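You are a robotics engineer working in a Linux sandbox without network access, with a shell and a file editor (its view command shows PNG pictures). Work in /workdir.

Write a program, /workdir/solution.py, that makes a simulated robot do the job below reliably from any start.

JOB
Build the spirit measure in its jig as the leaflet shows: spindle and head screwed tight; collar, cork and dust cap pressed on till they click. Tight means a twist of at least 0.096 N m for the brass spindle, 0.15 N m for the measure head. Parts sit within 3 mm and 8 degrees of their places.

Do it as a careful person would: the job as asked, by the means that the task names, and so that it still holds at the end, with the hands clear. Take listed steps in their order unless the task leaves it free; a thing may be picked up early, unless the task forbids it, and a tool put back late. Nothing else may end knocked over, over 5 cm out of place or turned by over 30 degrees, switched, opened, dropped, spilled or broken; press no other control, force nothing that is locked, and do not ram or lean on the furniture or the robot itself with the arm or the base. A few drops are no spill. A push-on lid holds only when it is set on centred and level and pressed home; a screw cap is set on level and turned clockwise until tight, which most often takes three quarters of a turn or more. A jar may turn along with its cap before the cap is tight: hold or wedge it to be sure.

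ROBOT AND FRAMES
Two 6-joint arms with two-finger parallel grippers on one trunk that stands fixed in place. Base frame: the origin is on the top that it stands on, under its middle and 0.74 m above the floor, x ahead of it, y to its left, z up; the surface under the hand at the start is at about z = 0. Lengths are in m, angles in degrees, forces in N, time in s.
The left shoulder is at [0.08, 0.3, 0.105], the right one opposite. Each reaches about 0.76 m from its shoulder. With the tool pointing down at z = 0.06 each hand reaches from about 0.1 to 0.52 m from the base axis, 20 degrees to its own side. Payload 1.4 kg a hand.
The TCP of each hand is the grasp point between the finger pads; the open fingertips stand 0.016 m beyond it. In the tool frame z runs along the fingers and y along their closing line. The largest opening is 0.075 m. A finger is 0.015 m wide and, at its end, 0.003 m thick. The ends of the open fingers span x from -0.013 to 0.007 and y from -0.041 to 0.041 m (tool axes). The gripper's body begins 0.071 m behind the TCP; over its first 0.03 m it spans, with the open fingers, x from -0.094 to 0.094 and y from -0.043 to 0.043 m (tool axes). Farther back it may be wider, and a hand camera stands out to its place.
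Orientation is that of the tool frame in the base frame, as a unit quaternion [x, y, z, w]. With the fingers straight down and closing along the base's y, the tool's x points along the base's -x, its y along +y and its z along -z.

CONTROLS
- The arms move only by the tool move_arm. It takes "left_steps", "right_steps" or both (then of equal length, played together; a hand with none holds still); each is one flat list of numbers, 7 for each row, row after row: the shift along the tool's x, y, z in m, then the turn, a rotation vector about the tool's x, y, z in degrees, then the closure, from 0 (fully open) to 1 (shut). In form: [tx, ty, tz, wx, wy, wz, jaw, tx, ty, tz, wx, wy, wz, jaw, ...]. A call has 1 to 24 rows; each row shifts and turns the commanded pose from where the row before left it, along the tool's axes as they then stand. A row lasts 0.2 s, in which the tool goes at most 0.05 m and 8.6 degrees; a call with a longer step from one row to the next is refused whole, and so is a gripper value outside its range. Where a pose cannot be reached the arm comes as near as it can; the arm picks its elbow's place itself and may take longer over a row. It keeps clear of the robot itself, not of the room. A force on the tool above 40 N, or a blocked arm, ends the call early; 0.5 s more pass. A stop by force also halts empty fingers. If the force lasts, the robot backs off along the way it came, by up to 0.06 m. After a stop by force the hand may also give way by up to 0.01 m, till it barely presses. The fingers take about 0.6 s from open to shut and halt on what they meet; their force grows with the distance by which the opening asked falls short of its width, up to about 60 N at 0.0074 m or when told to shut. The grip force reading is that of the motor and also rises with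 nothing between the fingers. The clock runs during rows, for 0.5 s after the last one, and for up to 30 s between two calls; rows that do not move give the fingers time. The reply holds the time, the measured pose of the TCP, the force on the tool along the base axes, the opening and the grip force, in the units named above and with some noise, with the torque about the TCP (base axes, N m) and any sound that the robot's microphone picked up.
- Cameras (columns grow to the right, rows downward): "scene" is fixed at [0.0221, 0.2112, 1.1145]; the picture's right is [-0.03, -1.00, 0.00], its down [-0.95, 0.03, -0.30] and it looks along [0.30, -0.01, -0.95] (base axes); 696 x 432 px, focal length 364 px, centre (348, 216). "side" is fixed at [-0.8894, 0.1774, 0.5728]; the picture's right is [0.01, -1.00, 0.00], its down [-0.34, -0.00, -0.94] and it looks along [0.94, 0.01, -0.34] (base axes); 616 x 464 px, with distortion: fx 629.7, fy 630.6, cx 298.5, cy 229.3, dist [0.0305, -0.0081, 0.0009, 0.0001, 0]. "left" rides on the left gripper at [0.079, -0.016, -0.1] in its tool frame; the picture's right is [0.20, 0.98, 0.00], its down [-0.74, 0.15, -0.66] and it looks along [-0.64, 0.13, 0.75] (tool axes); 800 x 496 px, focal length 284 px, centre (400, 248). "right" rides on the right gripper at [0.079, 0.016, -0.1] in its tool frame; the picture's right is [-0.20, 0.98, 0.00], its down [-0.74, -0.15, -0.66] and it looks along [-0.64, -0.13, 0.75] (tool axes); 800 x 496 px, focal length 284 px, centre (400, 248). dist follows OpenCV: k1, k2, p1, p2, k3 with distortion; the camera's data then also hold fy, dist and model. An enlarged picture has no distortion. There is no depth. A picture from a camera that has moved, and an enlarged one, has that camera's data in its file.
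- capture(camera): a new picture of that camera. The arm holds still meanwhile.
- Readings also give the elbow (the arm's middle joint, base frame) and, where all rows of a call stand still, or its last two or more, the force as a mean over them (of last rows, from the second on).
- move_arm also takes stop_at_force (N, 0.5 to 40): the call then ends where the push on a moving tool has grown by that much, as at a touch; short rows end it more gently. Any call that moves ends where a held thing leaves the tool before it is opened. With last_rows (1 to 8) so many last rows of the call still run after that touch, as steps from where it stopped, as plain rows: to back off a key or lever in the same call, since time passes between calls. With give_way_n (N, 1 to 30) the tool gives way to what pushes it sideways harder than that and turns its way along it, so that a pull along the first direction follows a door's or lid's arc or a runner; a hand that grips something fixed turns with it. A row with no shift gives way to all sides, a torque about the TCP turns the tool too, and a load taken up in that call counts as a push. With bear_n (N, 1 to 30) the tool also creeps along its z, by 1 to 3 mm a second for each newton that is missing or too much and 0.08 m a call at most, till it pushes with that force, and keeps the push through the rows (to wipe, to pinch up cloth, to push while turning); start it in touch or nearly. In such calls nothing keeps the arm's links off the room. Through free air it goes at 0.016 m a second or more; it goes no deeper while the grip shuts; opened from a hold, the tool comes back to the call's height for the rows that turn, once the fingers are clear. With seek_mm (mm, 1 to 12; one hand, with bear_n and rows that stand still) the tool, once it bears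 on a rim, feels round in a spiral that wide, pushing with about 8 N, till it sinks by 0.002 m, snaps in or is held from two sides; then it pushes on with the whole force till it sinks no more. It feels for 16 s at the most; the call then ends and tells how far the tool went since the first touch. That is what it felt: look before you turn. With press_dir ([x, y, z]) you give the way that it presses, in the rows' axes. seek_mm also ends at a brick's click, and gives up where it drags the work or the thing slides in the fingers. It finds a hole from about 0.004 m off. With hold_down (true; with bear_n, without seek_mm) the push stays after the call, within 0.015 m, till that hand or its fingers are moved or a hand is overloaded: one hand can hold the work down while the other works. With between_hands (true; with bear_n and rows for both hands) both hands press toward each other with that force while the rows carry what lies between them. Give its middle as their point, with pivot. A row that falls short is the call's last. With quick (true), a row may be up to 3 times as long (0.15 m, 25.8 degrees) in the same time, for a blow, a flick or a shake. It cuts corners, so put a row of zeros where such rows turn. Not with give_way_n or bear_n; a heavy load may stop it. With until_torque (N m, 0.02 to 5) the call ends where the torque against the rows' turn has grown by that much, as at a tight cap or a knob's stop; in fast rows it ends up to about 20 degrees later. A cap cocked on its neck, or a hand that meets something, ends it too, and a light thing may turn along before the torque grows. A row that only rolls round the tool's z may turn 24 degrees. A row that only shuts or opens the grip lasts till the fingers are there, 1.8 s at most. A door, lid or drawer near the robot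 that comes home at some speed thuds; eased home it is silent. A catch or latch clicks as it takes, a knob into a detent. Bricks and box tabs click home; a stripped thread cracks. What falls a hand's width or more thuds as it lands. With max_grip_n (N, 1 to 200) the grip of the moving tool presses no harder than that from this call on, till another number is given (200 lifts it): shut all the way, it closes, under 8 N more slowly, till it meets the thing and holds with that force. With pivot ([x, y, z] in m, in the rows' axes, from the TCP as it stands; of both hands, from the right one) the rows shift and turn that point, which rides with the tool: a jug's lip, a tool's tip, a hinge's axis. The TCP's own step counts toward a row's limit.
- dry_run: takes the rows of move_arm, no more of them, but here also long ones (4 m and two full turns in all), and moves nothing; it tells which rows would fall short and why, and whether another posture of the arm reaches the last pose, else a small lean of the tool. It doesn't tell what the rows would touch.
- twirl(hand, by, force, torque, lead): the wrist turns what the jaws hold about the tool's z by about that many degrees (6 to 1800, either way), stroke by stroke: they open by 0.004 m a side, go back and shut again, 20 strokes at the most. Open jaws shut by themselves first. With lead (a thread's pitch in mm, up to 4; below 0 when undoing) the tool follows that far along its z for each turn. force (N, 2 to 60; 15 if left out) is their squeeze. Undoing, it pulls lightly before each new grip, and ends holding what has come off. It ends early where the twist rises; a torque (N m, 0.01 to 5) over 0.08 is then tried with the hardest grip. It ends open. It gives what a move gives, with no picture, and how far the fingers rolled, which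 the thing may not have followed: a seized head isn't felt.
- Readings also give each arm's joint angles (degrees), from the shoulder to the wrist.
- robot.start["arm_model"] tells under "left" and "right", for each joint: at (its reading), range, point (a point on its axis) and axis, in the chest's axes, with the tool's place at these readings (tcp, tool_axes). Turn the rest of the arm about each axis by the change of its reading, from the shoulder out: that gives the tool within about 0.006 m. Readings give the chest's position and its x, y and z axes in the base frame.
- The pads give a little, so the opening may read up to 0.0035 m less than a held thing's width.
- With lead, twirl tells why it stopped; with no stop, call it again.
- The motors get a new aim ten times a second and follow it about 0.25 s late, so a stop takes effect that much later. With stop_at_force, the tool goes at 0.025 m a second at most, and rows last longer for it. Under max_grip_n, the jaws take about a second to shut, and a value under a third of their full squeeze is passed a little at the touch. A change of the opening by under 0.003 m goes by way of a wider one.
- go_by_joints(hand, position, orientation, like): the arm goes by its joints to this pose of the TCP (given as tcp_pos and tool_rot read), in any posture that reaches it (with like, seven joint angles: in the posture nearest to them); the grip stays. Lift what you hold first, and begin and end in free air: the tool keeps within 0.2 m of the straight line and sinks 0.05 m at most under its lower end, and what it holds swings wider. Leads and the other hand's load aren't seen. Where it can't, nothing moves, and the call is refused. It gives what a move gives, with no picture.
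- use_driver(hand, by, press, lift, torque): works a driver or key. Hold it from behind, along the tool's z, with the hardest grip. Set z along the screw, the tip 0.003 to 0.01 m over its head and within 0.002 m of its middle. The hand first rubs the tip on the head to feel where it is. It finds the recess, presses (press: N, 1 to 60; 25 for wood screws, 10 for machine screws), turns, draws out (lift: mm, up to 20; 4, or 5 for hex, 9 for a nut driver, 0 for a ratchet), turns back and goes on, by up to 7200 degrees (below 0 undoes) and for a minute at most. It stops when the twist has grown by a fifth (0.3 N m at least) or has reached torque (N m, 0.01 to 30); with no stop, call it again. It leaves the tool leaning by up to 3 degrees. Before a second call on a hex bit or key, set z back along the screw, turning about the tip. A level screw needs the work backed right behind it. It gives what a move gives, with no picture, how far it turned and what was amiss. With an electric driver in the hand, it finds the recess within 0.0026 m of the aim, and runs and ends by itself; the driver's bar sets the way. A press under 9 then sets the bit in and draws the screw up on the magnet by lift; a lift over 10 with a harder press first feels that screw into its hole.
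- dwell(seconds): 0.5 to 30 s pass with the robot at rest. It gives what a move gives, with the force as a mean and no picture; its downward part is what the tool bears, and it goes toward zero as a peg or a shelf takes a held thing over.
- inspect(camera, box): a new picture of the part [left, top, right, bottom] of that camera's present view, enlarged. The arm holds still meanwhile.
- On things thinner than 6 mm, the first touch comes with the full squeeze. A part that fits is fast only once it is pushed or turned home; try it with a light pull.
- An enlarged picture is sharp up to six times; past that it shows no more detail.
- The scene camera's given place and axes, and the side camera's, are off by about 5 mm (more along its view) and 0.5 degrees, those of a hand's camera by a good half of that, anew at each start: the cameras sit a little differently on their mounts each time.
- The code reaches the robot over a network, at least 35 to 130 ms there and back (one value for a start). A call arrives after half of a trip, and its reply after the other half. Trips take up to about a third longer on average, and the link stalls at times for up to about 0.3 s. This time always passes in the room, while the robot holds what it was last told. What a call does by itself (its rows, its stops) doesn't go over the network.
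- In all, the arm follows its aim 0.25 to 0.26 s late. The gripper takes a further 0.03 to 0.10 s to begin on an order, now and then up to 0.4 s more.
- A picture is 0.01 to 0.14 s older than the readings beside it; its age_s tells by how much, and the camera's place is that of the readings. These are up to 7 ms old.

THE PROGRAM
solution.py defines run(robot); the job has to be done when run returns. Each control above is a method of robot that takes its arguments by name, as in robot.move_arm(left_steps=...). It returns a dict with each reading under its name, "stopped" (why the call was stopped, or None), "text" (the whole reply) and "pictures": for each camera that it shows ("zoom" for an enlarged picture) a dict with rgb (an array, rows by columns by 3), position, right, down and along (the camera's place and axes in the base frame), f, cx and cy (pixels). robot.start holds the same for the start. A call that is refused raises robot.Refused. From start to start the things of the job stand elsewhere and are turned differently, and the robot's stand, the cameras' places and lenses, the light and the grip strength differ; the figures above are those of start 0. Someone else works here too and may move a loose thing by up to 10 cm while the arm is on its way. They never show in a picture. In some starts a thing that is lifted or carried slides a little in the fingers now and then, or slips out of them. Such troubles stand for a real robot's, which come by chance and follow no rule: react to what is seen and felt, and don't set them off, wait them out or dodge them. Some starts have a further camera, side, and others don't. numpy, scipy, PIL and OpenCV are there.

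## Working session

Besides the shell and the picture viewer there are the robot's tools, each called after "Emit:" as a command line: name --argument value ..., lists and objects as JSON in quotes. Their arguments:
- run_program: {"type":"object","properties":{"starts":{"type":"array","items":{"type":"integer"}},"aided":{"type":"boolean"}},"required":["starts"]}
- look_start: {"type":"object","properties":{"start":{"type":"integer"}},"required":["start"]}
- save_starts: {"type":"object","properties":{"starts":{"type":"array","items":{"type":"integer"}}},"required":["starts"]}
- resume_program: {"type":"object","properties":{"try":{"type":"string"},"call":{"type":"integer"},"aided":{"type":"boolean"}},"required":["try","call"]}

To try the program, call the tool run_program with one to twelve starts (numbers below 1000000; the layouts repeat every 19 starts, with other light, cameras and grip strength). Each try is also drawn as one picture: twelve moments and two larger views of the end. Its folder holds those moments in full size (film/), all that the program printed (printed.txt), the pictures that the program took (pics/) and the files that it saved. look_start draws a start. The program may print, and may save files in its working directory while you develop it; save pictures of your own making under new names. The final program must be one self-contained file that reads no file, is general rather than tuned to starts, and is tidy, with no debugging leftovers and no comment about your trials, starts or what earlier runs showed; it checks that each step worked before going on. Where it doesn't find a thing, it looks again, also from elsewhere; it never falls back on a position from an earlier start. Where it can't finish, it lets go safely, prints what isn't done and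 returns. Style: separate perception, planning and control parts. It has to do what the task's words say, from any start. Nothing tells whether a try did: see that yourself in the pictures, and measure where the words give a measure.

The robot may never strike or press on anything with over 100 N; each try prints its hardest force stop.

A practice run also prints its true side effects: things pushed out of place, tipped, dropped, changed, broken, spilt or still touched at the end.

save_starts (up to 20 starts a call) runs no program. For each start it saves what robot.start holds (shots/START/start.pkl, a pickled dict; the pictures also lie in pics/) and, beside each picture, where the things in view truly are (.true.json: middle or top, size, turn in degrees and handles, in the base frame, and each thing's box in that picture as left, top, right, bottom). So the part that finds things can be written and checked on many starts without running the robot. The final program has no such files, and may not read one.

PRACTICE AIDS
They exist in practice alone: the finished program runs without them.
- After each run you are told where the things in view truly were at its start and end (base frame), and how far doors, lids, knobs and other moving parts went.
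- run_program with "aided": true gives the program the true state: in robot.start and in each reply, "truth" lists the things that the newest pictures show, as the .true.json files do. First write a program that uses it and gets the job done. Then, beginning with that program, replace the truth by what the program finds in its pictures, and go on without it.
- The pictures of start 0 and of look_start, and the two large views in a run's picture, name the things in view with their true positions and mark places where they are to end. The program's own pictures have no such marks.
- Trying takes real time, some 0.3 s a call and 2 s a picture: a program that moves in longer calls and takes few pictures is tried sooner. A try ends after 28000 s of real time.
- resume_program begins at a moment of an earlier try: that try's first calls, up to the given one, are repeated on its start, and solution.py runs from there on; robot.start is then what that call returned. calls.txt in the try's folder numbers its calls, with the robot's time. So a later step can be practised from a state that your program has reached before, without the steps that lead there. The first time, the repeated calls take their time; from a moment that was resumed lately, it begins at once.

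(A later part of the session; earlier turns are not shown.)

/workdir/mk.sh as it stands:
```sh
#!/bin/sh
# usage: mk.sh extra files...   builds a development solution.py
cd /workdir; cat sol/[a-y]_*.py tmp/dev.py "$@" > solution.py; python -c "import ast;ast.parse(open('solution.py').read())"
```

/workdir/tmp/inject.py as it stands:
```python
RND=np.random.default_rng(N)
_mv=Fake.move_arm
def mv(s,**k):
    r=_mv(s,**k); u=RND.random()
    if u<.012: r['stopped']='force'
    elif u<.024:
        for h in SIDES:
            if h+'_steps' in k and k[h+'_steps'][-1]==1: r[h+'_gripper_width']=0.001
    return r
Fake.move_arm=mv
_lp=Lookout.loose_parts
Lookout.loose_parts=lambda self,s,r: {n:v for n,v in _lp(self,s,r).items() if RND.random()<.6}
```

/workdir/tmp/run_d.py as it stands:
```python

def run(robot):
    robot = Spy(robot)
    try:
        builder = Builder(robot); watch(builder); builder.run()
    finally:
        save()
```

View /workdir/tmp/a.png

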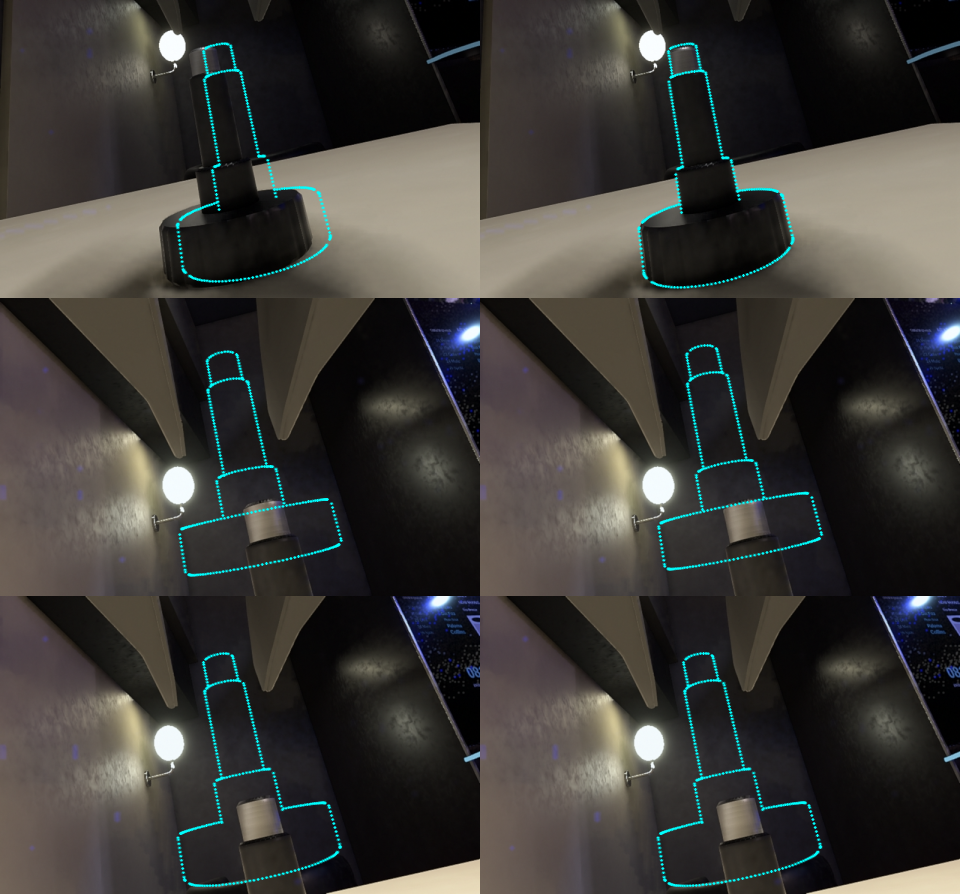

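```bash
cd /workdir; ./mk.sh tmp/run_g.py
```

```text
(no output)
```

Emit:
run_program --starts '[224,262,281,300,319]' --aided true

```text
start 224: the program ran to its end; ended at 193 s after 113 calls; force stops 0; side effects: none; picture: runs/038_start224/film.png
truly, at the start (base frame, m): push bar middle [0.443, -0.086, 0.025], turned 146.0 degrees; return spring middle [0.357, -0.087, 0.009], turned -10.0 degrees; chrome housing middle [0.03, 0.145, 0.011], turned 26.0 degrees; red seal middle [0.213, -0.031, 0.015], turned 3.0 degrees; sight tube middle [0.428, 0.115, 0.017], turned 63.0 degrees; green seal middle [0.139, -0.036, 0.015], turned 3.0 degrees; brass spindle middle [0.361, -0.138, 0.027], turned -177.0 degrees; measure head middle [0.78, -0.159, 0.031], turned -75.0 degrees; copper collar middle [0.67, -0.024, 0.006], turned 163.0 degrees; tapered cork middle [0.342, 0.095, 0.014], turned 19.0 degrees; dust cap middle [0.654, 0.107, 0.007], turned -53.0 degrees; leaflet middle [0.542, 0.308, 0.133], turned -12.0 degrees; seal rest middle [0.176, -0.033, 0.006], turned 3.0 degrees
truly, at the end (base frame, m): push bar middle [0.443, -0.086, 0.025], turned 146.0 degrees; return spring middle [0.357, -0.087, 0.009], turned -10.0 degrees; chrome housing middle [0.03, 0.145, 0.011], turned 26.0 degrees; red seal middle [0.213, -0.031, 0.015], turned 3.0 degrees; sight tube middle [0.428, 0.115, 0.017], turned 63.0 degrees; green seal middle [0.139, -0.036, 0.015], turned 3.0 degrees; brass spindle middle [0.361, -0.138, 0.027], turned -177.0 degrees; measure head middle [0.27, 0.134, 0.031], turned -37.0 degrees; copper collar middle [0.67, -0.024, 0.006], turned 163.0 degrees; tapered cork middle [0.342, 0.095, 0.014], turned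 19.0 degrees; dust cap middle [0.654, 0.107, 0.007], turned -53.0 degrees; seal rest middle [0.176, -0.033, 0.006], turned 3.0 degrees; leaflet middle [0.542, 0.308, 0.133], turned -12.0 degrees
relayed

start 262: the program ran to its end; ended at 166 s after 103 calls; force stops 0; side effects: none; picture: runs/038_start262/film.png
truly, at the start (base frame, m): push bar middle [0.443, -0.086, 0.025], turned 146.0 degrees; return spring middle [0.357, -0.087, 0.009], turned -10.0 degrees; chrome housing middle [0.03, 0.145, 0.011], turned 26.0 degrees; red seal middle [0.213, -0.031, 0.015], turned 3.0 degrees; sight tube middle [0.428, 0.115, 0.017], turned 63.0 degrees; green seal middle [0.139, -0.036, 0.015], turned 3.0 degrees; brass spindle middle [0.361, -0.138, 0.027], turned -177.0 degrees; measure head middle [0.78, -0.159, 0.031], turned -75.0 degrees; copper collar middle [0.67, -0.024, 0.006], turned 163.0 degrees; tapered cork middle [0.342, 0.095, 0.014], turned 19.0 degrees; dust cap middle [0.654, 0.107, 0.007], turned -53.0 degrees; leaflet middle [0.542, 0.308, 0.133], turned -12.0 degrees; seal rest middle [0.176, -0.033, 0.006], turned 3.0 degrees
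truly, at the end (base frame, m): push bar middle [0.443, -0.086, 0.025], turned 146.0 degrees; return spring middle [0.357, -0.087, 0.009], turned -10.0 degrees; chrome housing middle [0.03, 0.145, 0.011], turned 26.0 degrees; red seal middle [0.213, -0.031, 0.015], turned 3.0 degrees; sight tube middle [0.428, 0.115, 0.017], turned 63.0 degrees; green seal middle [0.139, -0.036, 0.015], turned 3.0 degrees; brass spindle middle [0.361, -0.138, 0.027], turned -177.0 degrees; measure head middle [0.271, 0.134, 0.031], turned -22.0 degrees; copper collar middle [0.67, -0.024, 0.006], turned 163.0 degrees; tapered cork middle [0.342, 0.095, 0.014], turned 19.0 degrees; dust cap middle [0.654, 0.107, 0.007], turned -53.0 degrees; seal rest middle [0.176, -0.033, 0.006], turned 3.0 degrees; leaflet middle [0.542, 0.308, 0.133], turned -12.0 degrees
relayed

start 281: the program ran to its end; ended at 177 s after 105 calls; force stops 0; side effects: none; picture: runs/038_start281/film.png
truly, at the start (base frame, m): push bar middle [0.443, -0.086, 0.025], turned 146.0 degrees; return spring middle [0.357, -0.087, 0.009], turned -10.0 degrees; chrome housing middle [0.03, 0.145, 0.011], turned 26.0 degrees; red seal middle [0.213, -0.031, 0.015], turned 3.0 degrees; sight tube middle [0.428, 0.115, 0.017], turned 63.0 degrees; green seal middle [0.139, -0.036, 0.015], turned 3.0 degrees; brass spindle middle [0.361, -0.138, 0.027], turned -177.0 degrees; measure head middle [0.78, -0.159, 0.031], turned -75.0 degrees; copper collar middle [0.67, -0.024, 0.006], turned 163.0 degrees; tapered cork middle [0.342, 0.095, 0.014], turned 19.0 degrees; dust cap middle [0.654, 0.107, 0.007], turned -53.0 degrees; leaflet middle [0.542, 0.308, 0.133], turned -12.0 degrees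; seal rest middle [0.176, -0.033, 0.006], turned 3.0 degrees
truly, at the end (base frame, m): push bar middle [0.443, -0.086, 0.025], turned 146.0 degrees; return spring middle [0.357, -0.087, 0.009], turned -10.0 degrees; chrome housing middle [0.03, 0.145, 0.011], turned 26.0 degrees; red seal middle [0.213, -0.031, 0.015], turned 3.0 degrees; sight tube middle [0.428, 0.115, 0.017], turned 63.0 degrees; green seal middle [0.139, -0.036, 0.015], turned 3.0 degrees; brass spindle middle [0.361, -0.138, 0.027], turned -177.0 degrees; measure head middle [0.271, 0.133, 0.031], turned -24.0 degrees; copper collar middle [0.67, -0.024, 0.006], turned 163.0 degrees; tapered cork middle [0.342, 0.095, 0.014], turned 19.0 degrees; dust cap middle [0.654, 0.107, 0.007], turned -53.0 degrees; seal rest middle [0.176, -0.033, 0.006], turned 3.0 degrees; leaflet middle [0.542, 0.308, 0.133], turned -12.0 degrees
relayed

start 300: the program ran to its end; ended at 190 s after 113 calls; force stops 0; side effects: none; picture: runs/038_start300/film.png
truly, at the start (base frame, m): push bar middle [0.443, -0.086, 0.025], turned 146.0 degrees; return spring middle [0.357, -0.087, 0.009], turned -10.0 degrees; chrome housing middle [0.03, 0.145, 0.011], turned 26.0 degrees; red seal middle [0.213, -0.031, 0.015], turned 3.0 degrees; sight tube middle [0.428, 0.115, 0.017], turned 63.0 degrees; green seal middle [0.139, -0.036, 0.015], turned 3.0 degrees; brass spindle middle [0.361, -0.138, 0.027], turned -177.0 degrees; measure head middle [0.78, -0.159, 0.031], turned -75.0 degrees; copper collar middle [0.67, -0.024, 0.006], turned 163.0 degrees; tapered cork middle [0.342, 0.095, 0.014], turned 19.0 degrees; dust cap middle [0.654, 0.107, 0.007], turned -53.0 degrees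; leaflet middle [0.542, 0.308, 0.133], turned -12.0 degrees; seal rest middle [0.176, -0.033, 0.006], turned 3.0 degrees
truly, at the end (base frame, m): push bar middle [0.443, -0.086, 0.025], turned 146.0 degrees; return spring middle [0.357, -0.087, 0.009], turned -10.0 degrees; chrome housing middle [0.03, 0.145, 0.011], turned 26.0 degrees; red seal middle [0.213, -0.031, 0.015], turned 3.0 degrees; sight tube middle [0.428, 0.115, 0.017], turned 63.0 degrees; green seal middle [0.139, -0.036, 0.015], turned 3.0 degrees; brass spindle middle [0.361, -0.138, 0.027], turned -177.0 degrees; measure head middle [0.271, 0.132, 0.031], turned -36.0 degrees; copper collar middle [0.67, -0.024, 0.006], turned 163.0 degrees; tapered cork middle [0.342, 0.095, 0.014], turned 19.0 degrees; dust cap middle [0.654, 0.107, 0.007], turned -53.0 degrees; seal rest middle [0.176, -0.033, 0.006], turned 3.0 degrees; leaflet middle [0.542, 0.308, 0.133], turned -12.0 degrees
relayed

start 319: the program ran to its end; ended at 194 s after 110 calls; force stops 0; side effects: none; picture: runs/038_start319/film.png
truly, at the start (base frame, m): push bar middle [0.443, -0.086, 0.025], turned 146.0 degrees; return spring middle [0.357, -0.087, 0.009], turned -10.0 degrees; chrome housing middle [0.03, 0.145, 0.011], turned 26.0 degrees; red seal middle [0.213, -0.031, 0.015], turned 3.0 degrees; sight tube middle [0.428, 0.115, 0.017], turned 63.0 degrees; green seal middle [0.139, -0.036, 0.015], turned 3.0 degrees; brass spindle middle [0.361, -0.138, 0.027], turned -177.0 degrees; measure head middle [0.78, -0.159, 0.031], turned -75.0 degrees; copper collar middle [0.67, -0.024, 0.006], turned 163.0 degrees; tapered cork middle [0.342, 0.095, 0.014], turned 19.0 degrees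; dust cap middle [0.654, 0.107, 0.007], turned -53.0 degrees; leaflet middle [0.542, 0.308, 0.133], turned -12.0 degrees; seal rest middle [0.176, -0.033, 0.006], turned 3.0 degrees
truly, at the end (base frame, m): push bar middle [0.443, -0.086, 0.025], turned 146.0 degrees; return spring middle [0.357, -0.087, 0.009], turned -10.0 degrees; chrome housing middle [0.03, 0.145, 0.011], turned 26.0 degrees; red seal middle [0.213, -0.031, 0.015], turned 3.0 degrees; sight tube middle [0.428, 0.115, 0.017], turned 63.0 degrees; green seal middle [0.139, -0.036, 0.015], turned 3.0 degrees; brass spindle middle [0.361, -0.138, 0.027], turned -177.0 degrees; measure head middle [0.27, 0.133, 0.031], turned -24.0 degrees; copper collar middle [0.67, -0.024, 0.006], turned 163.0 degrees; tapered cork middle [0.342, 0.095, 0.014], turned 19.0 degrees; dust cap middle [0.654, 0.107, 0.007], turned -53.0 degrees; seal rest middle [0.176, -0.033, 0.006], turned 3.0 degrees; leaflet middle [0.542, 0.308, 0.133], turned -12.0 degrees
relayed
```

```bash
cd /workdir; for r in 224 262 281 300 319; do echo == $r; awk '/checkpoint ready/{f=1} f' runs/038_start$r/notes.txt | grep "reach \[\|shut\|held\|FAIL\|grasp\|SHORT\|wider" | cut -c1-150 | head -20; done
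```

```text
== 224
  139 grasp right 70.00 11.01 grip 54.56
  149 grasp right 72.00 10.87 grip 55.29
  162 reach [ 26.98   2.66 -36.32]
  168 reach [ 3.2   1.02 -6.54]
  169 reach [-0.45  0.44  1.45]
  171 shut measure head 8.80 23.10
[32]   174 held measure head 0.56 [60.26 -0.15 27.84] [ 1.12 -0.15 -0.06] [-54.32   0.28]
== 262
  124 grasp right 72.00 10.93 grip 55.36
  133 reach [ 29.16  -1.79 -38.08]
[27]   139 wider measure head 0.63 [1.45 0.8  0.48]
  139 reach [ 5.98  0.13 -1.35]
  141 reach [ 0.87  0.15 -0.46]
  144 shut measure head 8.50 22.40
[28]   146 held measure head 0.61 [62.05  0.03 27.87] [ 1.22  0.03 -0.95] [-54.54   0.16]
== 281
  134 grasp right 72.00 10.95 grip 55.38
  149 reach [ 28.47   0.41 -35.99]
[27]   152 wider measure head 0.58 [-0.33  5.28  0.9 ]
  152 reach [ 5.    6.09 -0.41]
  154 reach [-0.11  0.95  1.84]
  156 shut measure head 8.50 30.70
[28]   159 held measure head 0.50 [61.49 -0.22 28.03] [ 2.68 -0.22  0.16] [-54.44   0.31]
== 300
  141 grasp right 72.00 10.95 grip 55.53
  151 reach [ 28.53  -1.9  -38.71]
  157 reach [ 2.06 -0.74 -5.48]
  159 reach [-1.14  0.59 -8.46]
  160 reach [-0.82 -0.9  -4.6 ]
  161 reach [ 1.74  0.11 -1.45]
  163 shut measure head 8.80 24.40
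[29]   166 held measure head 0.60 [63.21  0.18 31.01] [ 1.79  0.18 -0.18] [-54.14   0.09]
== 319
  146 grasp right 72.00 11.15 grip 55.42
  160 reach [ 28.26   2.45 -35.49]
  163 reach [ 3.45  4.28 -4.19]
  165 reach [-0.95  0.36  5.64]
  166 reach [-0.58  0.53 -3.24]
  167 reach [ 0.49 -0.42  4.54]
  168 reach [ 0.55  0.46 -5.17]
  170 reach [ 1.76 -0.14  2.71]
  172 shut measure head 8.80 22.10
[27]   175 held measure head 0.63 [63.92 -0.56 32.35] [ 6.73 -0.56  1.77] [-54.15   0.7 ]
```

```bash
cd /workdir; cp -r sol tmp/sol_039; ./mk.sh tmp/run_d.py; (python tmp/fake2.py 15 > tmp/o1.txt 2>&1 &  python tmp/fake2.py 0 tmp/inject.py > tmp/o2.txt 2>&1; wait); tail -n 3 tmp/o1.txt; tail -n 2 tmp/o2.txt
```

```text
 1159 FAILURE copper collar no hand can bring the copper collar to the jig
 1229 FAILURE copper collar no hand can bring the copper collar to the jig 56.5932252407074 [1233.2000000000958]
done 15 8
  905 FAILURE tapered cork the left hand was stopped 21.872952938079834 [968.6000000000603]
done 0 11
```

Emit:
run_program --starts '[228,229,230,231,232,233,234,235,236,338]' --aided true

```text
start 228: the program ran to its end; ended at 1026 s after 642 calls; force stops 0; side effects: none; picture: runs/039_start228/film.png
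truly, at the start (base frame, m): push bar middle [0.258, 0.138, 0.025], turned 127.0 degrees; return spring middle [0.662, 0.418, 0.009], turned -123.0 degrees; chrome housing middle [0.685, 0.509, 0.011], turned -85.0 degrees; red seal middle [0.6, 0.23, 0.015], turned -158.0 degrees; sight tube middle [0.458, 0.133, 0.017], turned -101.0 degrees; green seal middle [0.668, 0.258, 0.015], turned -158.0 degrees; brass spindle middle [0.488, 0.256, 0.027], turned -70.0 degrees; measure head middle [0.355, 0.004, 0.031], turned 41.0 degrees; copper collar middle [0.077, 0.127, 0.006], turned -121.0 degrees; tapered cork middle [0.519, 0.07, 0.014], turned 14.0 degrees; dust cap middle [0.202, -0.006, 0.007], turned -87.0 degrees; seal rest middle [0.634, 0.244, 0.006], turned -158.0 degrees; leaflet middle [0.684, 0.025, 0.133], turned -138.0 degrees
truly, at the end (base frame, m): push bar middle [0.4, 0.166, 0.045], turned -135.0 degrees; return spring middle [0.399, 0.166, 0.043], turned -156.0 degrees; chrome housing middle [0.4, 0.166, 0.062], turned -126.0 degrees; red seal middle [0.399, 0.166, 0.062], turned 159.0 degrees; sight tube middle [0.399, 0.166, 0.081], turned -98.0 degrees; green seal middle [0.399, 0.166, 0.101], turned -176.0 degrees; brass spindle middle [0.4, 0.166, 0.087], turned -11.0 degrees; measure head middle [0.4, 0.166, 0.136], turned 140.0 degrees; copper collar middle [0.4, 0.166, 0.124], turned -94.0 degrees; tapered cork middle [0.4, 0.166, 0.144], turned 22.0 degrees; dust cap middle [0.399, 0.166, 0.165], turned -41.0 degrees
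red seal: the fingers missed the red seal; trying again
The spirit measure is built.

start 229: the program ran to its end; ended at 945 s after 602 calls; force stops 0; side effects: none; picture: runs/039_start229/film.png
truly, at the start (base frame, m): push bar middle [0.231, -0.237, 0.025], turned -164.0 degrees; return spring middle [0.312, -0.096, 0.009], turned -126.0 degrees; chrome housing middle [0.018, -0.11, 0.011], turned 126.0 degrees; red seal middle [0.174, -0.118, 0.015], turned -49.0 degrees; sight tube middle [0.435, -0.152, 0.017], turned -29.0 degrees; green seal middle [0.126, -0.062, 0.015], turned -49.0 degrees; brass spindle middle [0.259, -0.32, 0.027], turned -30.0 degrees; measure head middle [0.525, -0.161, 0.031], turned -56.0 degrees; copper collar middle [0.511, -0.337, 0.006], turned -67.0 degrees; tapered cork middle [0.26, -0.148, 0.014], turned 105.0 degrees; dust cap middle [0.295, -0.288, 0.007], turned 56.0 degrees; leaflet middle [0.6, -0.015, 0.133], turned -43.0 degrees; seal rest middle [0.15, -0.09, 0.006], turned -49.0 degrees
truly, at the end (base frame, m): push bar middle [0.364, -0.201, 0.045], turned 135.0 degrees; return spring middle [0.364, -0.201, 0.043], turned -148.0 degrees; chrome housing middle [0.364, -0.202, 0.062], turned 71.0 degrees; red seal middle [0.364, -0.202, 0.062], turned -88.0 degrees; sight tube middle [0.364, -0.202, 0.081], turned -18.0 degrees; green seal middle [0.364, -0.202, 0.101], turned -105.0 degrees; brass spindle middle [0.364, -0.201, 0.087], turned 98.0 degrees; measure head middle [0.364, -0.201, 0.136], turned 5.0 degrees; copper collar middle [0.364, -0.201, 0.124], turned -43.0 degrees; tapered cork middle [0.364, -0.201, 0.144], turned 100.0 degrees; dust cap middle [0.364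, -0.201, 0.165], turned 87.0 degrees; seal rest middle [0.15, -0.091, 0.006], turned -49.0 degrees
The spirit measure is built.

start 230: the program ran to its end; ended at 1332 s after 888 calls; force stops 0; side effects: none; picture: runs/039_start230/film.png
truly, at the start (base frame, m): push bar middle [0.325, -0.296, 0.025], turned -93.0 degrees; return spring middle [0.412, 0.124, 0.009], turned 101.0 degrees; chrome housing middle [0.056, -0.106, 0.011], turned -4.0 degrees; red seal middle [0.196, -0.023, 0.015], turned -71.0 degrees; sight tube middle [0.633, -0.203, 0.017], turned -8.0 degrees; green seal middle [0.171, 0.046, 0.015], turned -71.0 degrees; brass spindle middle [0.45, -0.068, 0.027], turned 78.0 degrees; measure head middle [0.487, -0.28, 0.031], turned -167.0 degrees; copper collar middle [0.572, -0.341, 0.006], turned -19.0 degrees; tapered cork middle [0.297, -0.197, 0.014], turned 101.0 degrees; dust cap middle [0.594, -0.408, 0.007], turned 126.0 degrees; seal rest middle [0.184, 0.011, 0.006], turned -71.0 degrees; leaflet middle [0.668, -0.014, 0.133], turned -48.0 degrees
truly, at the end (base frame, m): push bar middle [0.399, -0.166, 0.045], turned -45.0 degrees; return spring middle [0.399, -0.167, 0.043], turned 72.0 degrees; chrome housing middle [0.4, -0.167, 0.062], turned 37.0 degrees; red seal middle [0.4, -0.167, 0.062], turned -112.0 degrees; sight tube middle [0.4, -0.167, 0.081], turned 5.0 degrees; green seal middle [0.4, -0.166, 0.101], turned -121.0 degrees; brass spindle middle [0.399, -0.166, 0.087], turned 158.0 degrees; measure head middle [0.399, -0.166, 0.136], turned -57.0 degrees; copper collar middle [0.399, -0.166, 0.124], turned 7.0 degrees; tapered cork middle [0.399, -0.166, 0.144], turned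 98.0 degrees; dust cap middle [0.399, -0.166, 0.165], turned 160.0 degrees
return spring: the return spring does not go in; trying again
return spring: the return spring does not go in; trying again
The spirit measure is built.

start 231: the program ran to its end; ended at 1029 s after 640 calls; force stops 0; side effects: none; picture: runs/039_start231/film.png
truly, at the start (base frame, m): push bar middle [0.2, -0.169, 0.025], turned 100.0 degrees; return spring middle [0.403, 0.036, 0.009], turned 44.0 degrees; chrome housing middle [0.383, -0.037, 0.011], turned 95.0 degrees; red seal middle [0.331, 0.157, 0.015], turned -73.0 degrees; sight tube middle [0.277, -0.28, 0.017], turned 88.0 degrees; green seal middle [0.31, 0.227, 0.015], turned -73.0 degrees; brass spindle middle [0.172, 0.237, 0.027], turned 5.0 degrees; measure head middle [0.425, -0.241, 0.031], turned -164.0 degrees; copper collar middle [0.298, -0.539, 0.006], turned -168.0 degrees; tapered cork middle [0.501, -0.422, 0.014], turned -99.0 degrees; dust cap middle [0.351, -0.299, 0.007], turned -13.0 degrees; seal rest middle [0.321, 0.192, 0.006], turned -73.0 degrees; leaflet middle [0.629, -0.102, 0.133], turned -96.0 degrees
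truly, at the end (base frame, m): push bar middle [0.315, -0.15, 0.045], turned 90.0 degrees; return spring middle [0.315, -0.15, 0.043], turned 29.0 degrees; chrome housing middle [0.314, -0.151, 0.062], turned 85.0 degrees; red seal middle [0.314, -0.151, 0.062], turned -102.0 degrees; sight tube middle [0.313, -0.151, 0.081], turned 113.0 degrees; green seal middle [0.314, -0.15, 0.101], turned -165.0 degrees; brass spindle middle [0.315, -0.15, 0.087], turned 23.0 degrees; measure head middle [0.315, -0.15, 0.136], turned -52.0 degrees; copper collar middle [0.315, -0.15, 0.124], turned -91.0 degrees; tapered cork middle [0.315, -0.15, 0.144], turned -52.0 degrees; dust cap middle [0.315, -0.15, 0.165], turned 19.0 degrees; seal rest middle [0.319, 0.193, 0.006], turned -74.0 degrees
The spirit measure is built.

start 232: the program ran to its end; ended at 973 s after 599 calls; force stops 0; side effects: none; picture: runs/039_start232/film.png
truly, at the start (base frame, m): push bar middle [0.432, 0.032, 0.025], turned -139.0 degrees; return spring middle [0.204, -0.044, 0.009], turned -30.0 degrees; chrome housing middle [0.261, 0.321, 0.011], turned -65.0 degrees; red seal middle [0.266, 0.13, 0.015], turned -98.0 degrees; sight tube middle [0.244, -0.356, 0.017], turned 100.0 degrees; green seal middle [0.276, 0.204, 0.015], turned -98.0 degrees; brass spindle middle [0.259, -0.169, 0.027], turned -167.0 degrees; measure head middle [0.35, -0.202, 0.031], turned 87.0 degrees; copper collar middle [0.394, -0.098, 0.006], turned 32.0 degrees; tapered cork middle [0.297, -0.314, 0.014], turned 86.0 degrees; dust cap middle [0.249, -0.063, 0.007], turned -151.0 degrees; seal rest middle [0.271, 0.167, 0.006], turned -98.0 degrees; leaflet middle [0.6,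 0.031, 0.133], turned -92.0 degrees
truly, at the end (base frame, m): push bar middle [0.315, -0.05, 0.045], turned -90.0 degrees; return spring middle [0.315, -0.051, 0.043], turned -48.0 degrees; chrome housing middle [0.315, -0.05, 0.062], turned -141.0 degrees; red seal middle [0.315, -0.05, 0.062], turned -119.0 degrees; sight tube middle [0.315, -0.051, 0.081], turned -167.0 degrees; green seal middle [0.315, -0.05, 0.101], turned -128.0 degrees; brass spindle middle [0.315, -0.05, 0.087], turned -66.0 degrees; measure head middle [0.315, -0.05, 0.136], turned -171.0 degrees; copper collar middle [0.315, -0.05, 0.124], turned 31.0 degrees; tapered cork middle [0.315, -0.05, 0.144], turned 133.0 degrees; dust cap middle [0.315, -0.05, 0.165], turned -113.0 degrees; seal rest middle [0.272, 0.168, 0.006], turned -98.0 degrees
The spirit measure is built.

start 233: the program ran to its end; ended at 969 s after 617 calls; force stops 0; side effects: none; picture: runs/039_start233/film.png
truly, at the start (base frame, m): push bar middle [0.339, -0.031, 0.025], turned 100.0 degrees; return spring middle [0.379, 0.149, 0.009], turned 15.0 degrees; chrome housing middle [0.4, -0.194, 0.011], turned -2.0 degrees; red seal middle [0.23, -0.118, 0.015], turned -55.0 degrees; sight tube middle [0.224, -0.361, 0.017], turned -9.0 degrees; green seal middle [0.188, -0.057, 0.015], turned -55.0 degrees; brass spindle middle [0.188, -0.21, 0.027], turned 108.0 degrees; measure head middle [0.368, -0.328, 0.031], turned 47.0 degrees; copper collar middle [0.293, -0.354, 0.006], turned -111.0 degrees; tapered cork middle [0.104, -0.2, 0.014], turned 84.0 degrees; dust cap middle [0.329, -0.588, 0.007], turned -27.0 degrees; leaflet middle [0.558, -0.25, 0.133], turned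 -84.0 degrees; seal rest middle [0.209, -0.088, 0.006], turned -55.0 degrees
truly, at the end (base frame, m): push bar middle [0.265, -0.25, 0.045], turned 90.0 degrees; return spring middle [0.264, -0.25, 0.043], turned -49.0 degrees; chrome housing middle [0.264, -0.25, 0.062], turned -26.0 degrees; red seal middle [0.264, -0.25, 0.062], turned -91.0 degrees; sight tube middle [0.264, -0.25, 0.081], turned 60.0 degrees; green seal middle [0.265, -0.25, 0.101], turned -104.0 degrees; brass spindle middle [0.265, -0.25, 0.087], turned -154.0 degrees; measure head middle [0.265, -0.25, 0.136], turned 127.0 degrees; copper collar middle [0.265, -0.25, 0.124], turned -67.0 degrees; tapered cork middle [0.265, -0.25, 0.144], turned 58.0 degrees; dust cap middle [0.265, -0.25, 0.165], turned 32.0 degrees; seal rest middle [0.211, -0.089, 0.006], turned -55.0 degrees
The spirit measure is built.

start 234: the program ran to its end; ended at 931 s after 571 calls; force stops 0; side effects: none; picture: runs/039_start234/film.png
truly, at the start (base frame, m): push bar middle [0.256, -0.131, 0.025], turned 154.0 degrees; return spring middle [0.159, -0.153, 0.009], turned -31.0 degrees; chrome housing middle [0.016, 0.139, 0.011], turned -156.0 degrees; red seal middle [0.351, 0.068, 0.015], turned -16.0 degrees; sight tube middle [0.45, -0.083, 0.017], turned -147.0 degrees; green seal middle [0.28, 0.089, 0.015], turned -16.0 degrees; brass spindle middle [0.294, -0.084, 0.027], turned 4.0 degrees; measure head middle [0.574, -0.308, 0.031], turned -14.0 degrees; copper collar middle [0.234, -0.214, 0.006], turned 53.0 degrees; tapered cork middle [0.392, -0.02, 0.014], turned -169.0 degrees; dust cap middle [0.512, -0.116, 0.007], turned -23.0 degrees; seal rest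 middle [0.316, 0.078, 0.006], turned -16.0 degrees; leaflet middle [0.676, -0.049, 0.133], turned -37.0 degrees
truly, at the end (base frame, m): push bar middle [0.399, -0.166, 0.045], turned 135.0 degrees; return spring middle [0.399, -0.166, 0.043], turned -24.0 degrees; chrome housing middle [0.399, -0.166, 0.062], turned 173.0 degrees; red seal middle [0.399, -0.166, 0.062], turned -49.0 degrees; sight tube middle [0.398, -0.166, 0.081], turned -124.0 degrees; green seal middle [0.399, -0.166, 0.101], turned -56.0 degrees; brass spindle middle [0.399, -0.166, 0.087], turned 72.0 degrees; measure head middle [0.399, -0.166, 0.136], turned 82.0 degrees; copper collar middle [0.399, -0.166, 0.124], turned 79.0 degrees; tapered cork middle [0.399, -0.166, 0.144], turned 173.0 degrees; dust cap middle [0.399, -0.166, 0.165], turned 8.0 degrees
The spirit measure is built.

start 235: the program ran to its end; ended at 954 s after 578 calls; force stops 0; side effects: none; picture: runs/039_start235/film.png
truly, at the start (base frame, m): push bar middle [0.394, -0.005, 0.025], turned -74.0 degrees; return spring middle [0.251, -0.292, 0.009], turned 91.0 degrees; chrome housing middle [0.155, 0.009, 0.011], turned -24.0 degrees; red seal middle [0.255, 0.054, 0.015], turned -38.0 degrees; sight tube middle [0.464, -0.562, 0.017], turned -146.0 degrees; green seal middle [0.197, 0.099, 0.015], turned -38.0 degrees; brass spindle middle [0.256, -0.2, 0.027], turned -169.0 degrees; measure head middle [0.47, -0.287, 0.031], turned 164.0 degrees; copper collar middle [0.255, -0.377, 0.006], turned -26.0 degrees; tapered cork middle [0.471, -0.039, 0.014], turned 0.0 degrees; dust cap middle [0.63, -0.406, 0.007], turned -85.0 degrees; seal rest middle [0.226, 0.077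, 0.006], turned -38.0 degrees; leaflet middle [0.553, 0.125, 0.133], turned -51.0 degrees
truly, at the end (base frame, m): push bar middle [0.4, -0.167, 0.045], turned -45.0 degrees; return spring middle [0.4, -0.167, 0.043], turned 125.0 degrees; chrome housing middle [0.4, -0.167, 0.062], turned -74.0 degrees; red seal middle [0.4, -0.167, 0.062], turned -75.0 degrees; sight tube middle [0.399, -0.167, 0.081], turned -88.0 degrees; green seal middle [0.4, -0.167, 0.101], turned -87.0 degrees; brass spindle middle [0.4, -0.167, 0.087], turned -83.0 degrees; measure head middle [0.4, -0.167, 0.136], turned -101.0 degrees; copper collar middle [0.4, -0.167, 0.124], turned 33.0 degrees; tapered cork middle [0.4, -0.167, 0.144], turned -10.0 degrees; dust cap middle [0.4, -0.167, 0.165], turned -54.0 degrees
The spirit measure is built.

start 236: the program ran to its end; ended at 1156 s after 669 calls; force stops 0; side effects: none; picture: runs/039_start236/film.png
truly, at the start (base frame, m): push bar middle [0.411, 0.01, 0.025], turned 139.0 degrees; return spring middle [0.434, -0.114, 0.009], turned 131.0 degrees; chrome housing middle [0.251, 0.225, 0.011], turned 67.0 degrees; red seal middle [0.399, 0.128, 0.015], turned -92.0 degrees; sight tube middle [0.187, -0.12, 0.017], turned 14.0 degrees; green seal middle [0.401, 0.202, 0.015], turned -92.0 degrees; brass spindle middle [0.19, 0.205, 0.027], turned 38.0 degrees; measure head middle [0.234, -0.456, 0.031], turned 140.0 degrees; copper collar middle [0.423, -0.327, 0.006], turned -104.0 degrees; tapered cork middle [0.293, -0.374, 0.014], turned -109.0 degrees; dust cap middle [0.319, -0.293, 0.007], turned 119.0 degrees; seal rest middle [0.4, 0.165, 0.006], turned -92.0 degrees; leaflet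 middle [0.604, -0.114, 0.133], turned -88.0 degrees
truly, at the end (base frame, m): push bar middle [0.315, -0.15, 0.045], turned 90.0 degrees; return spring middle [0.315, -0.149, 0.043], turned 135.0 degrees; chrome housing middle [0.315, -0.149, 0.062], turned 15.0 degrees; red seal middle [0.315, -0.149, 0.062], turned 176.0 degrees; sight tube middle [0.316, -0.149, 0.081], turned -9.0 degrees; green seal middle [0.315, -0.149, 0.101], turned 166.0 degrees; brass spindle middle [0.315, -0.15, 0.087], turned 69.0 degrees; measure head middle [0.315, -0.15, 0.136], turned -74.0 degrees; copper collar middle [0.315, -0.15, 0.124], turned -73.0 degrees; tapered cork middle [0.315, -0.15, 0.144], turned -61.0 degrees; dust cap middle [0.315, -0.15, 0.165], turned 147.0 degrees
The spirit measure is built.

start 338: the program ran to its end; ended at 5510 s after 704 calls; force stops 192, the hardest at 40 N; side effects: none; picture: runs/039_start338/film.png
truly, at the start (base frame, m): push bar middle [0.443, -0.086, 0.025], turned 146.0 degrees; return spring middle [0.357, -0.087, 0.009], turned -10.0 degrees; chrome housing middle [0.03, 0.145, 0.011], turned 26.0 degrees; red seal middle [0.213, -0.031, 0.015], turned 3.0 degrees; sight tube middle [0.428, 0.115, 0.017], turned 63.0 degrees; green seal middle [0.139, -0.036, 0.015], turned 3.0 degrees; brass spindle middle [0.361, -0.138, 0.027], turned -177.0 degrees; measure head middle [0.78, -0.159, 0.031], turned -75.0 degrees; copper collar middle [0.67, -0.024, 0.006], turned 163.0 degrees; tapered cork middle [0.342, 0.095, 0.014], turned 19.0 degrees; dust cap middle [0.654, 0.107, 0.007], turned -53.0 degrees; leaflet middle [0.542, 0.308, 0.133], turned -12.0 degrees; seal rest middle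 [0.176, -0.033, 0.006], turned 3.0 degrees
truly, at the end (base frame, m): push bar middle [0.45, 0.015, 0.045], turned 180.0 degrees; return spring middle [0.449, 0.015, 0.043], turned 20.0 degrees; chrome housing middle [0.449, 0.015, 0.062], turned -60.0 degrees; red seal middle [0.449, 0.015, 0.062], turned 39.0 degrees; sight tube middle [0.449, 0.014, 0.081], turned 54.0 degrees; green seal middle [0.449, 0.015, 0.101], turned 40.0 degrees; brass spindle middle [0.45, 0.015, 0.087], turned -113.0 degrees; measure head middle [0.785, -0.174, 0.031], turned -75.0 degrees; copper collar middle [0.67, -0.024, 0.006], turned 163.0 degrees; tapered cork middle [0.342, 0.095, 0.014], turned 19.0 degrees; dust cap middle [0.654, 0.107, 0.007], turned -53.0 degrees; seal rest middle [0.176, -0.034, 0.006], turned 3.0 degrees; leaflet middle [0.542, 0.308, 0.133], turned -12.0 degrees
measure head: the fingers missed the measure head; trying again
measure head: the right hand was stopped; trying again
Stopping: the measure head could not be fitted.
Not fitted: measure head, copper collar, tapered cork, dust cap.
```

```bash
cd /workdir; awk '/===== measure head/{f=1} f' runs/039_start338/notes.txt | cut -c1-200 | head -60; echo ...; tail -n 12 runs/039_start338/notes.txt | cut -c1-200; head -c 1500 tmp/o1.txt
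```

```text
  742 ===== measure head
  742 checkpoint measure head call 463
  755 grasp right 70.00 11.01 grip 54.77
[144]   765 seen: head 0.40/5 
[145]   765 locate measure head 0.82 [ 5.24 -1.56 -0.17] z -0.57
[146]   765 locate measure head 0.88 [0.13 0.   0.01] z -0.56
  765 grasp right 72.00 10.81 grip 55.69
[147]   775 seen:  
[148]   775 locate measure head 0.79 [-0.46  3.26 -0.01] z -0.57
[149]   775 locate measure head 0.89 [ 0.21  0.01 -0.13] z -0.70
  775 reach [ 28.82   3.69 -41.47]
[150]   780 locate measure head 0.54 [ 0.61 -0.59  0.3 ] z -0.41
  780 reach [ 4.84 -1.34 -2.73]
  782 reach [ -4.24   0.02 -12.38]
  783 reach [-1.71  0.4   4.24]
  784 reach [ 0.08  0.45 -1.  ]
  787 shut measure head 0.20 35.40
  787 FAILURE measure head the fingers missed the measure head
  787    true measure head [0.0, 0.062] yaw -77.00 tilt 0 [0.781, -0.159]
  787 checkpoint trouble call 483
  791 SHORT [ 0.07 -6.15 23.56 -7.94  0.02  0.  ]
  795   call 486 move_arm stopped in row 17 (right hand): the arm was blocked; the commanded pose is now t []
  797   call 487 go_by_joints stopped (right hand): the force on the tool passed its limit at 40 N (the readin []
  797 FAILURE measure head the right hand was stopped
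  797    true measure head [0.0, 0.062] yaw -77.00 tilt 0 [0.781, -0.159]
  797 checkpoint trouble call 488
  798   call 489 move_arm stopped in row 1 (right hand): the arm was blocked (hand on something outside);  []
  799   call 490 go_by_joints stopped (right hand): the arm was blocked (hand on something outside); the comma []
[151]   799 seen:  
  890   call 492 move_arm stopped in row 1 (right hand): the force on the tool passed its limit at 40 N (t []
  892   call 493 go_by_joints stopped (right hand): the force on the tool passed its limit at 40 N (the readin []
  896   call 494 move_arm stopped in row 1 (right hand): the force on the tool passed its limit at 40 N (t ['right hand out of reach, approached as far as the arm can: row 1 (row 1: joint 3 at its end
  897   call 495 go_by_joints stopped (right hand): the force on the tool passed its limit at 40 N (the readin []
  904   call 496 move_arm stopped in row 1 (right hand): the force on the tool passed its limit at 40 N (t []
  905   call 497 go_by_joints stopped (right hand): the force on the tool passed its limit at 40 N (the readin []
  915   call 498 move_arm stopped in row 1 (right hand): the force on the tool passed its limit at 40 N (t []
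  916   call 499 go_by_joints stopped (right hand): the force on the tool passed its limit at 40 N (the readin []
  923   call 500 move_arm stopped in row 1 (right hand): the force on the tool passed its limit at 40 N (t []
  924   call 501 go_by_joints stopped (right hand): the force on the tool passed its limit at 40 N (the readin []
  934   call 502 move_arm stopped in row 1 (right hand): the force on the tool passed its limit at 40 N (t []
  936   call 503 go_by_joints stopped (right hand): the force on the tool passed its limit at 40 N (the readin []
  943   call 504 move_arm stopped in row 1 (right hand): the arm was blocked (hand on something outside);  []
  946   call 505 go_by_joints stopped (right hand): the force on the tool passed its limit at 40 N (the readin []
[152]   946 seen:  
 1009   call 507 move_arm stopped in row 1 (right hand): the force on the tool passed its limit at 40 N (t []
 1010   call 508 go_by_joints stopped (right hand): the force on the tool passed its limit at 40 N (the readin []
 1016   call 509 move_arm stopped in row 1 (right hand): the force on the tool passed its limit at 40 N (t ['right hand out of reach, approached as far as the arm can: row 1 (row 1: joint 3 at its end
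 1018   call 510 go_by_joints stopped (right hand): the force on the tool passed its limit at 40 N (the readin []
 1024   call 511 move_arm stopped in row 1 (right hand): the force on the tool passed its limit at 40 N (t []
 1026   call 512 go_by_joints stopped (right hand): the force on the tool passed its limit at 40 N (the readin []
 1035   call 513 move_arm stopped in row 1 (right hand): the force on the tool passed its limit at 40 N (t []
 1037   call 514 go_by_joints stopped (right hand): the force on the tool passed its limit at 40 N (the readin []
 1044   call 515 move_arm stopped in row 1 (right hand): the force on the tool passed its limit at 40 N (t []
 1045   call 516 go_by_joints stopped (right hand): the force on the tool passed its limit at 40 N (the readin []
 1055   call 517 move_arm stopped in row 1 (right hand): the force on the tool passed its limit at 40 N (t []
 1056   call 518 go_by_joints stopped (right hand): the force on the tool passed its limit at 40 N (the readin []
 1060   call 519 move_arm stopped in row 1 (right hand): the force on the tool passed its limit at 40 N (t ['right hand out of reach, approached as far as the arm can: row 1 (row 1: joint 3 at its end
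 1061   call 520 go_by_joints stopped (right hand): the force on the tool passed its limit at 40 N (the readin []
[153]  1061 seen:  
 1116   call 522 move_arm stopped in row 1 (right hand): the force on the tool passed its limit at 40 N (t []
...
[169]  2457 seen:  
[170]  2457 seen:  
[171]  2457 seen:  
[172]  2457 seen:  
 2457 Traceback (most recent call last):
  File "solution.py", line 3279, in run
    self.build(name)
    ~~~~~~~~~~^^^^^^
  File "solution.py", line 3263, in build
    raise Failure(f'the {name} could not be fitted')
<run_path>.Failure: the measure head could not be fitted

roam 0.02 None 2.7 s ['return spring', np.float64(0.0188)]
roam 0.01 8 1.3 s ['return spring', np.float64(0.0188)]
roam 0.02 None 1.8 s ['chrome housing', np.float64(0.048)]
roam 0.01 8 0.7 s ['chrome housing', np.float64(0.048)]
roam 0.02 9 0.9 s ['copper collar', np.float64(0.038)]
roam 0.02 5 0.2 s ['copper collar', np.float64(0.038)]
copper collar: no hand can bring the copper collar to the jig; trying again
roam 0.02 5 0.4 s ['copper collar', np.float64(0.038)]
roam 0.02 5 1.1 s ['copper collar', np.float64(0.038)]
copper collar: no hand can bring the copper collar to the jig; trying again
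roam 0.02 5 0.4 s ['copper collar', np.float64(0.038)]
roam 0.02 5 1.1 s ['copper collar', np.float64(0.038)]
copper collar: no hand can bring the copper collar to the jig; trying again
roam 0.02 5 0.4 s ['copper collar', np.float64(0.038)]
roam 0.02 5 1.1 s ['copper collar', np.float64(0.038)]
copper collar: no hand can bring the copper collar to the jig; trying again
roam 0.02 5 0.4 s ['copper collar', np.float64(0.038)]
roam 0.02 5 1.1 s ['copper collar', np.float64(0.038)]
copper collar: no hand can bring the copper collar to the jig; trying again
Stopping: the copper collar could not be fitted.
Not fitted: copper collar, tapered cork, dust cap.
  948 FAILURE copper collar no hand can bring the copper collar to the jig
 1018 FAILURE copper collar no hand can bring the copper collar to the jig
 1089 FAILURE copper collar no hand can bring the copper collar to the jig
 1159 FAILURE c
```

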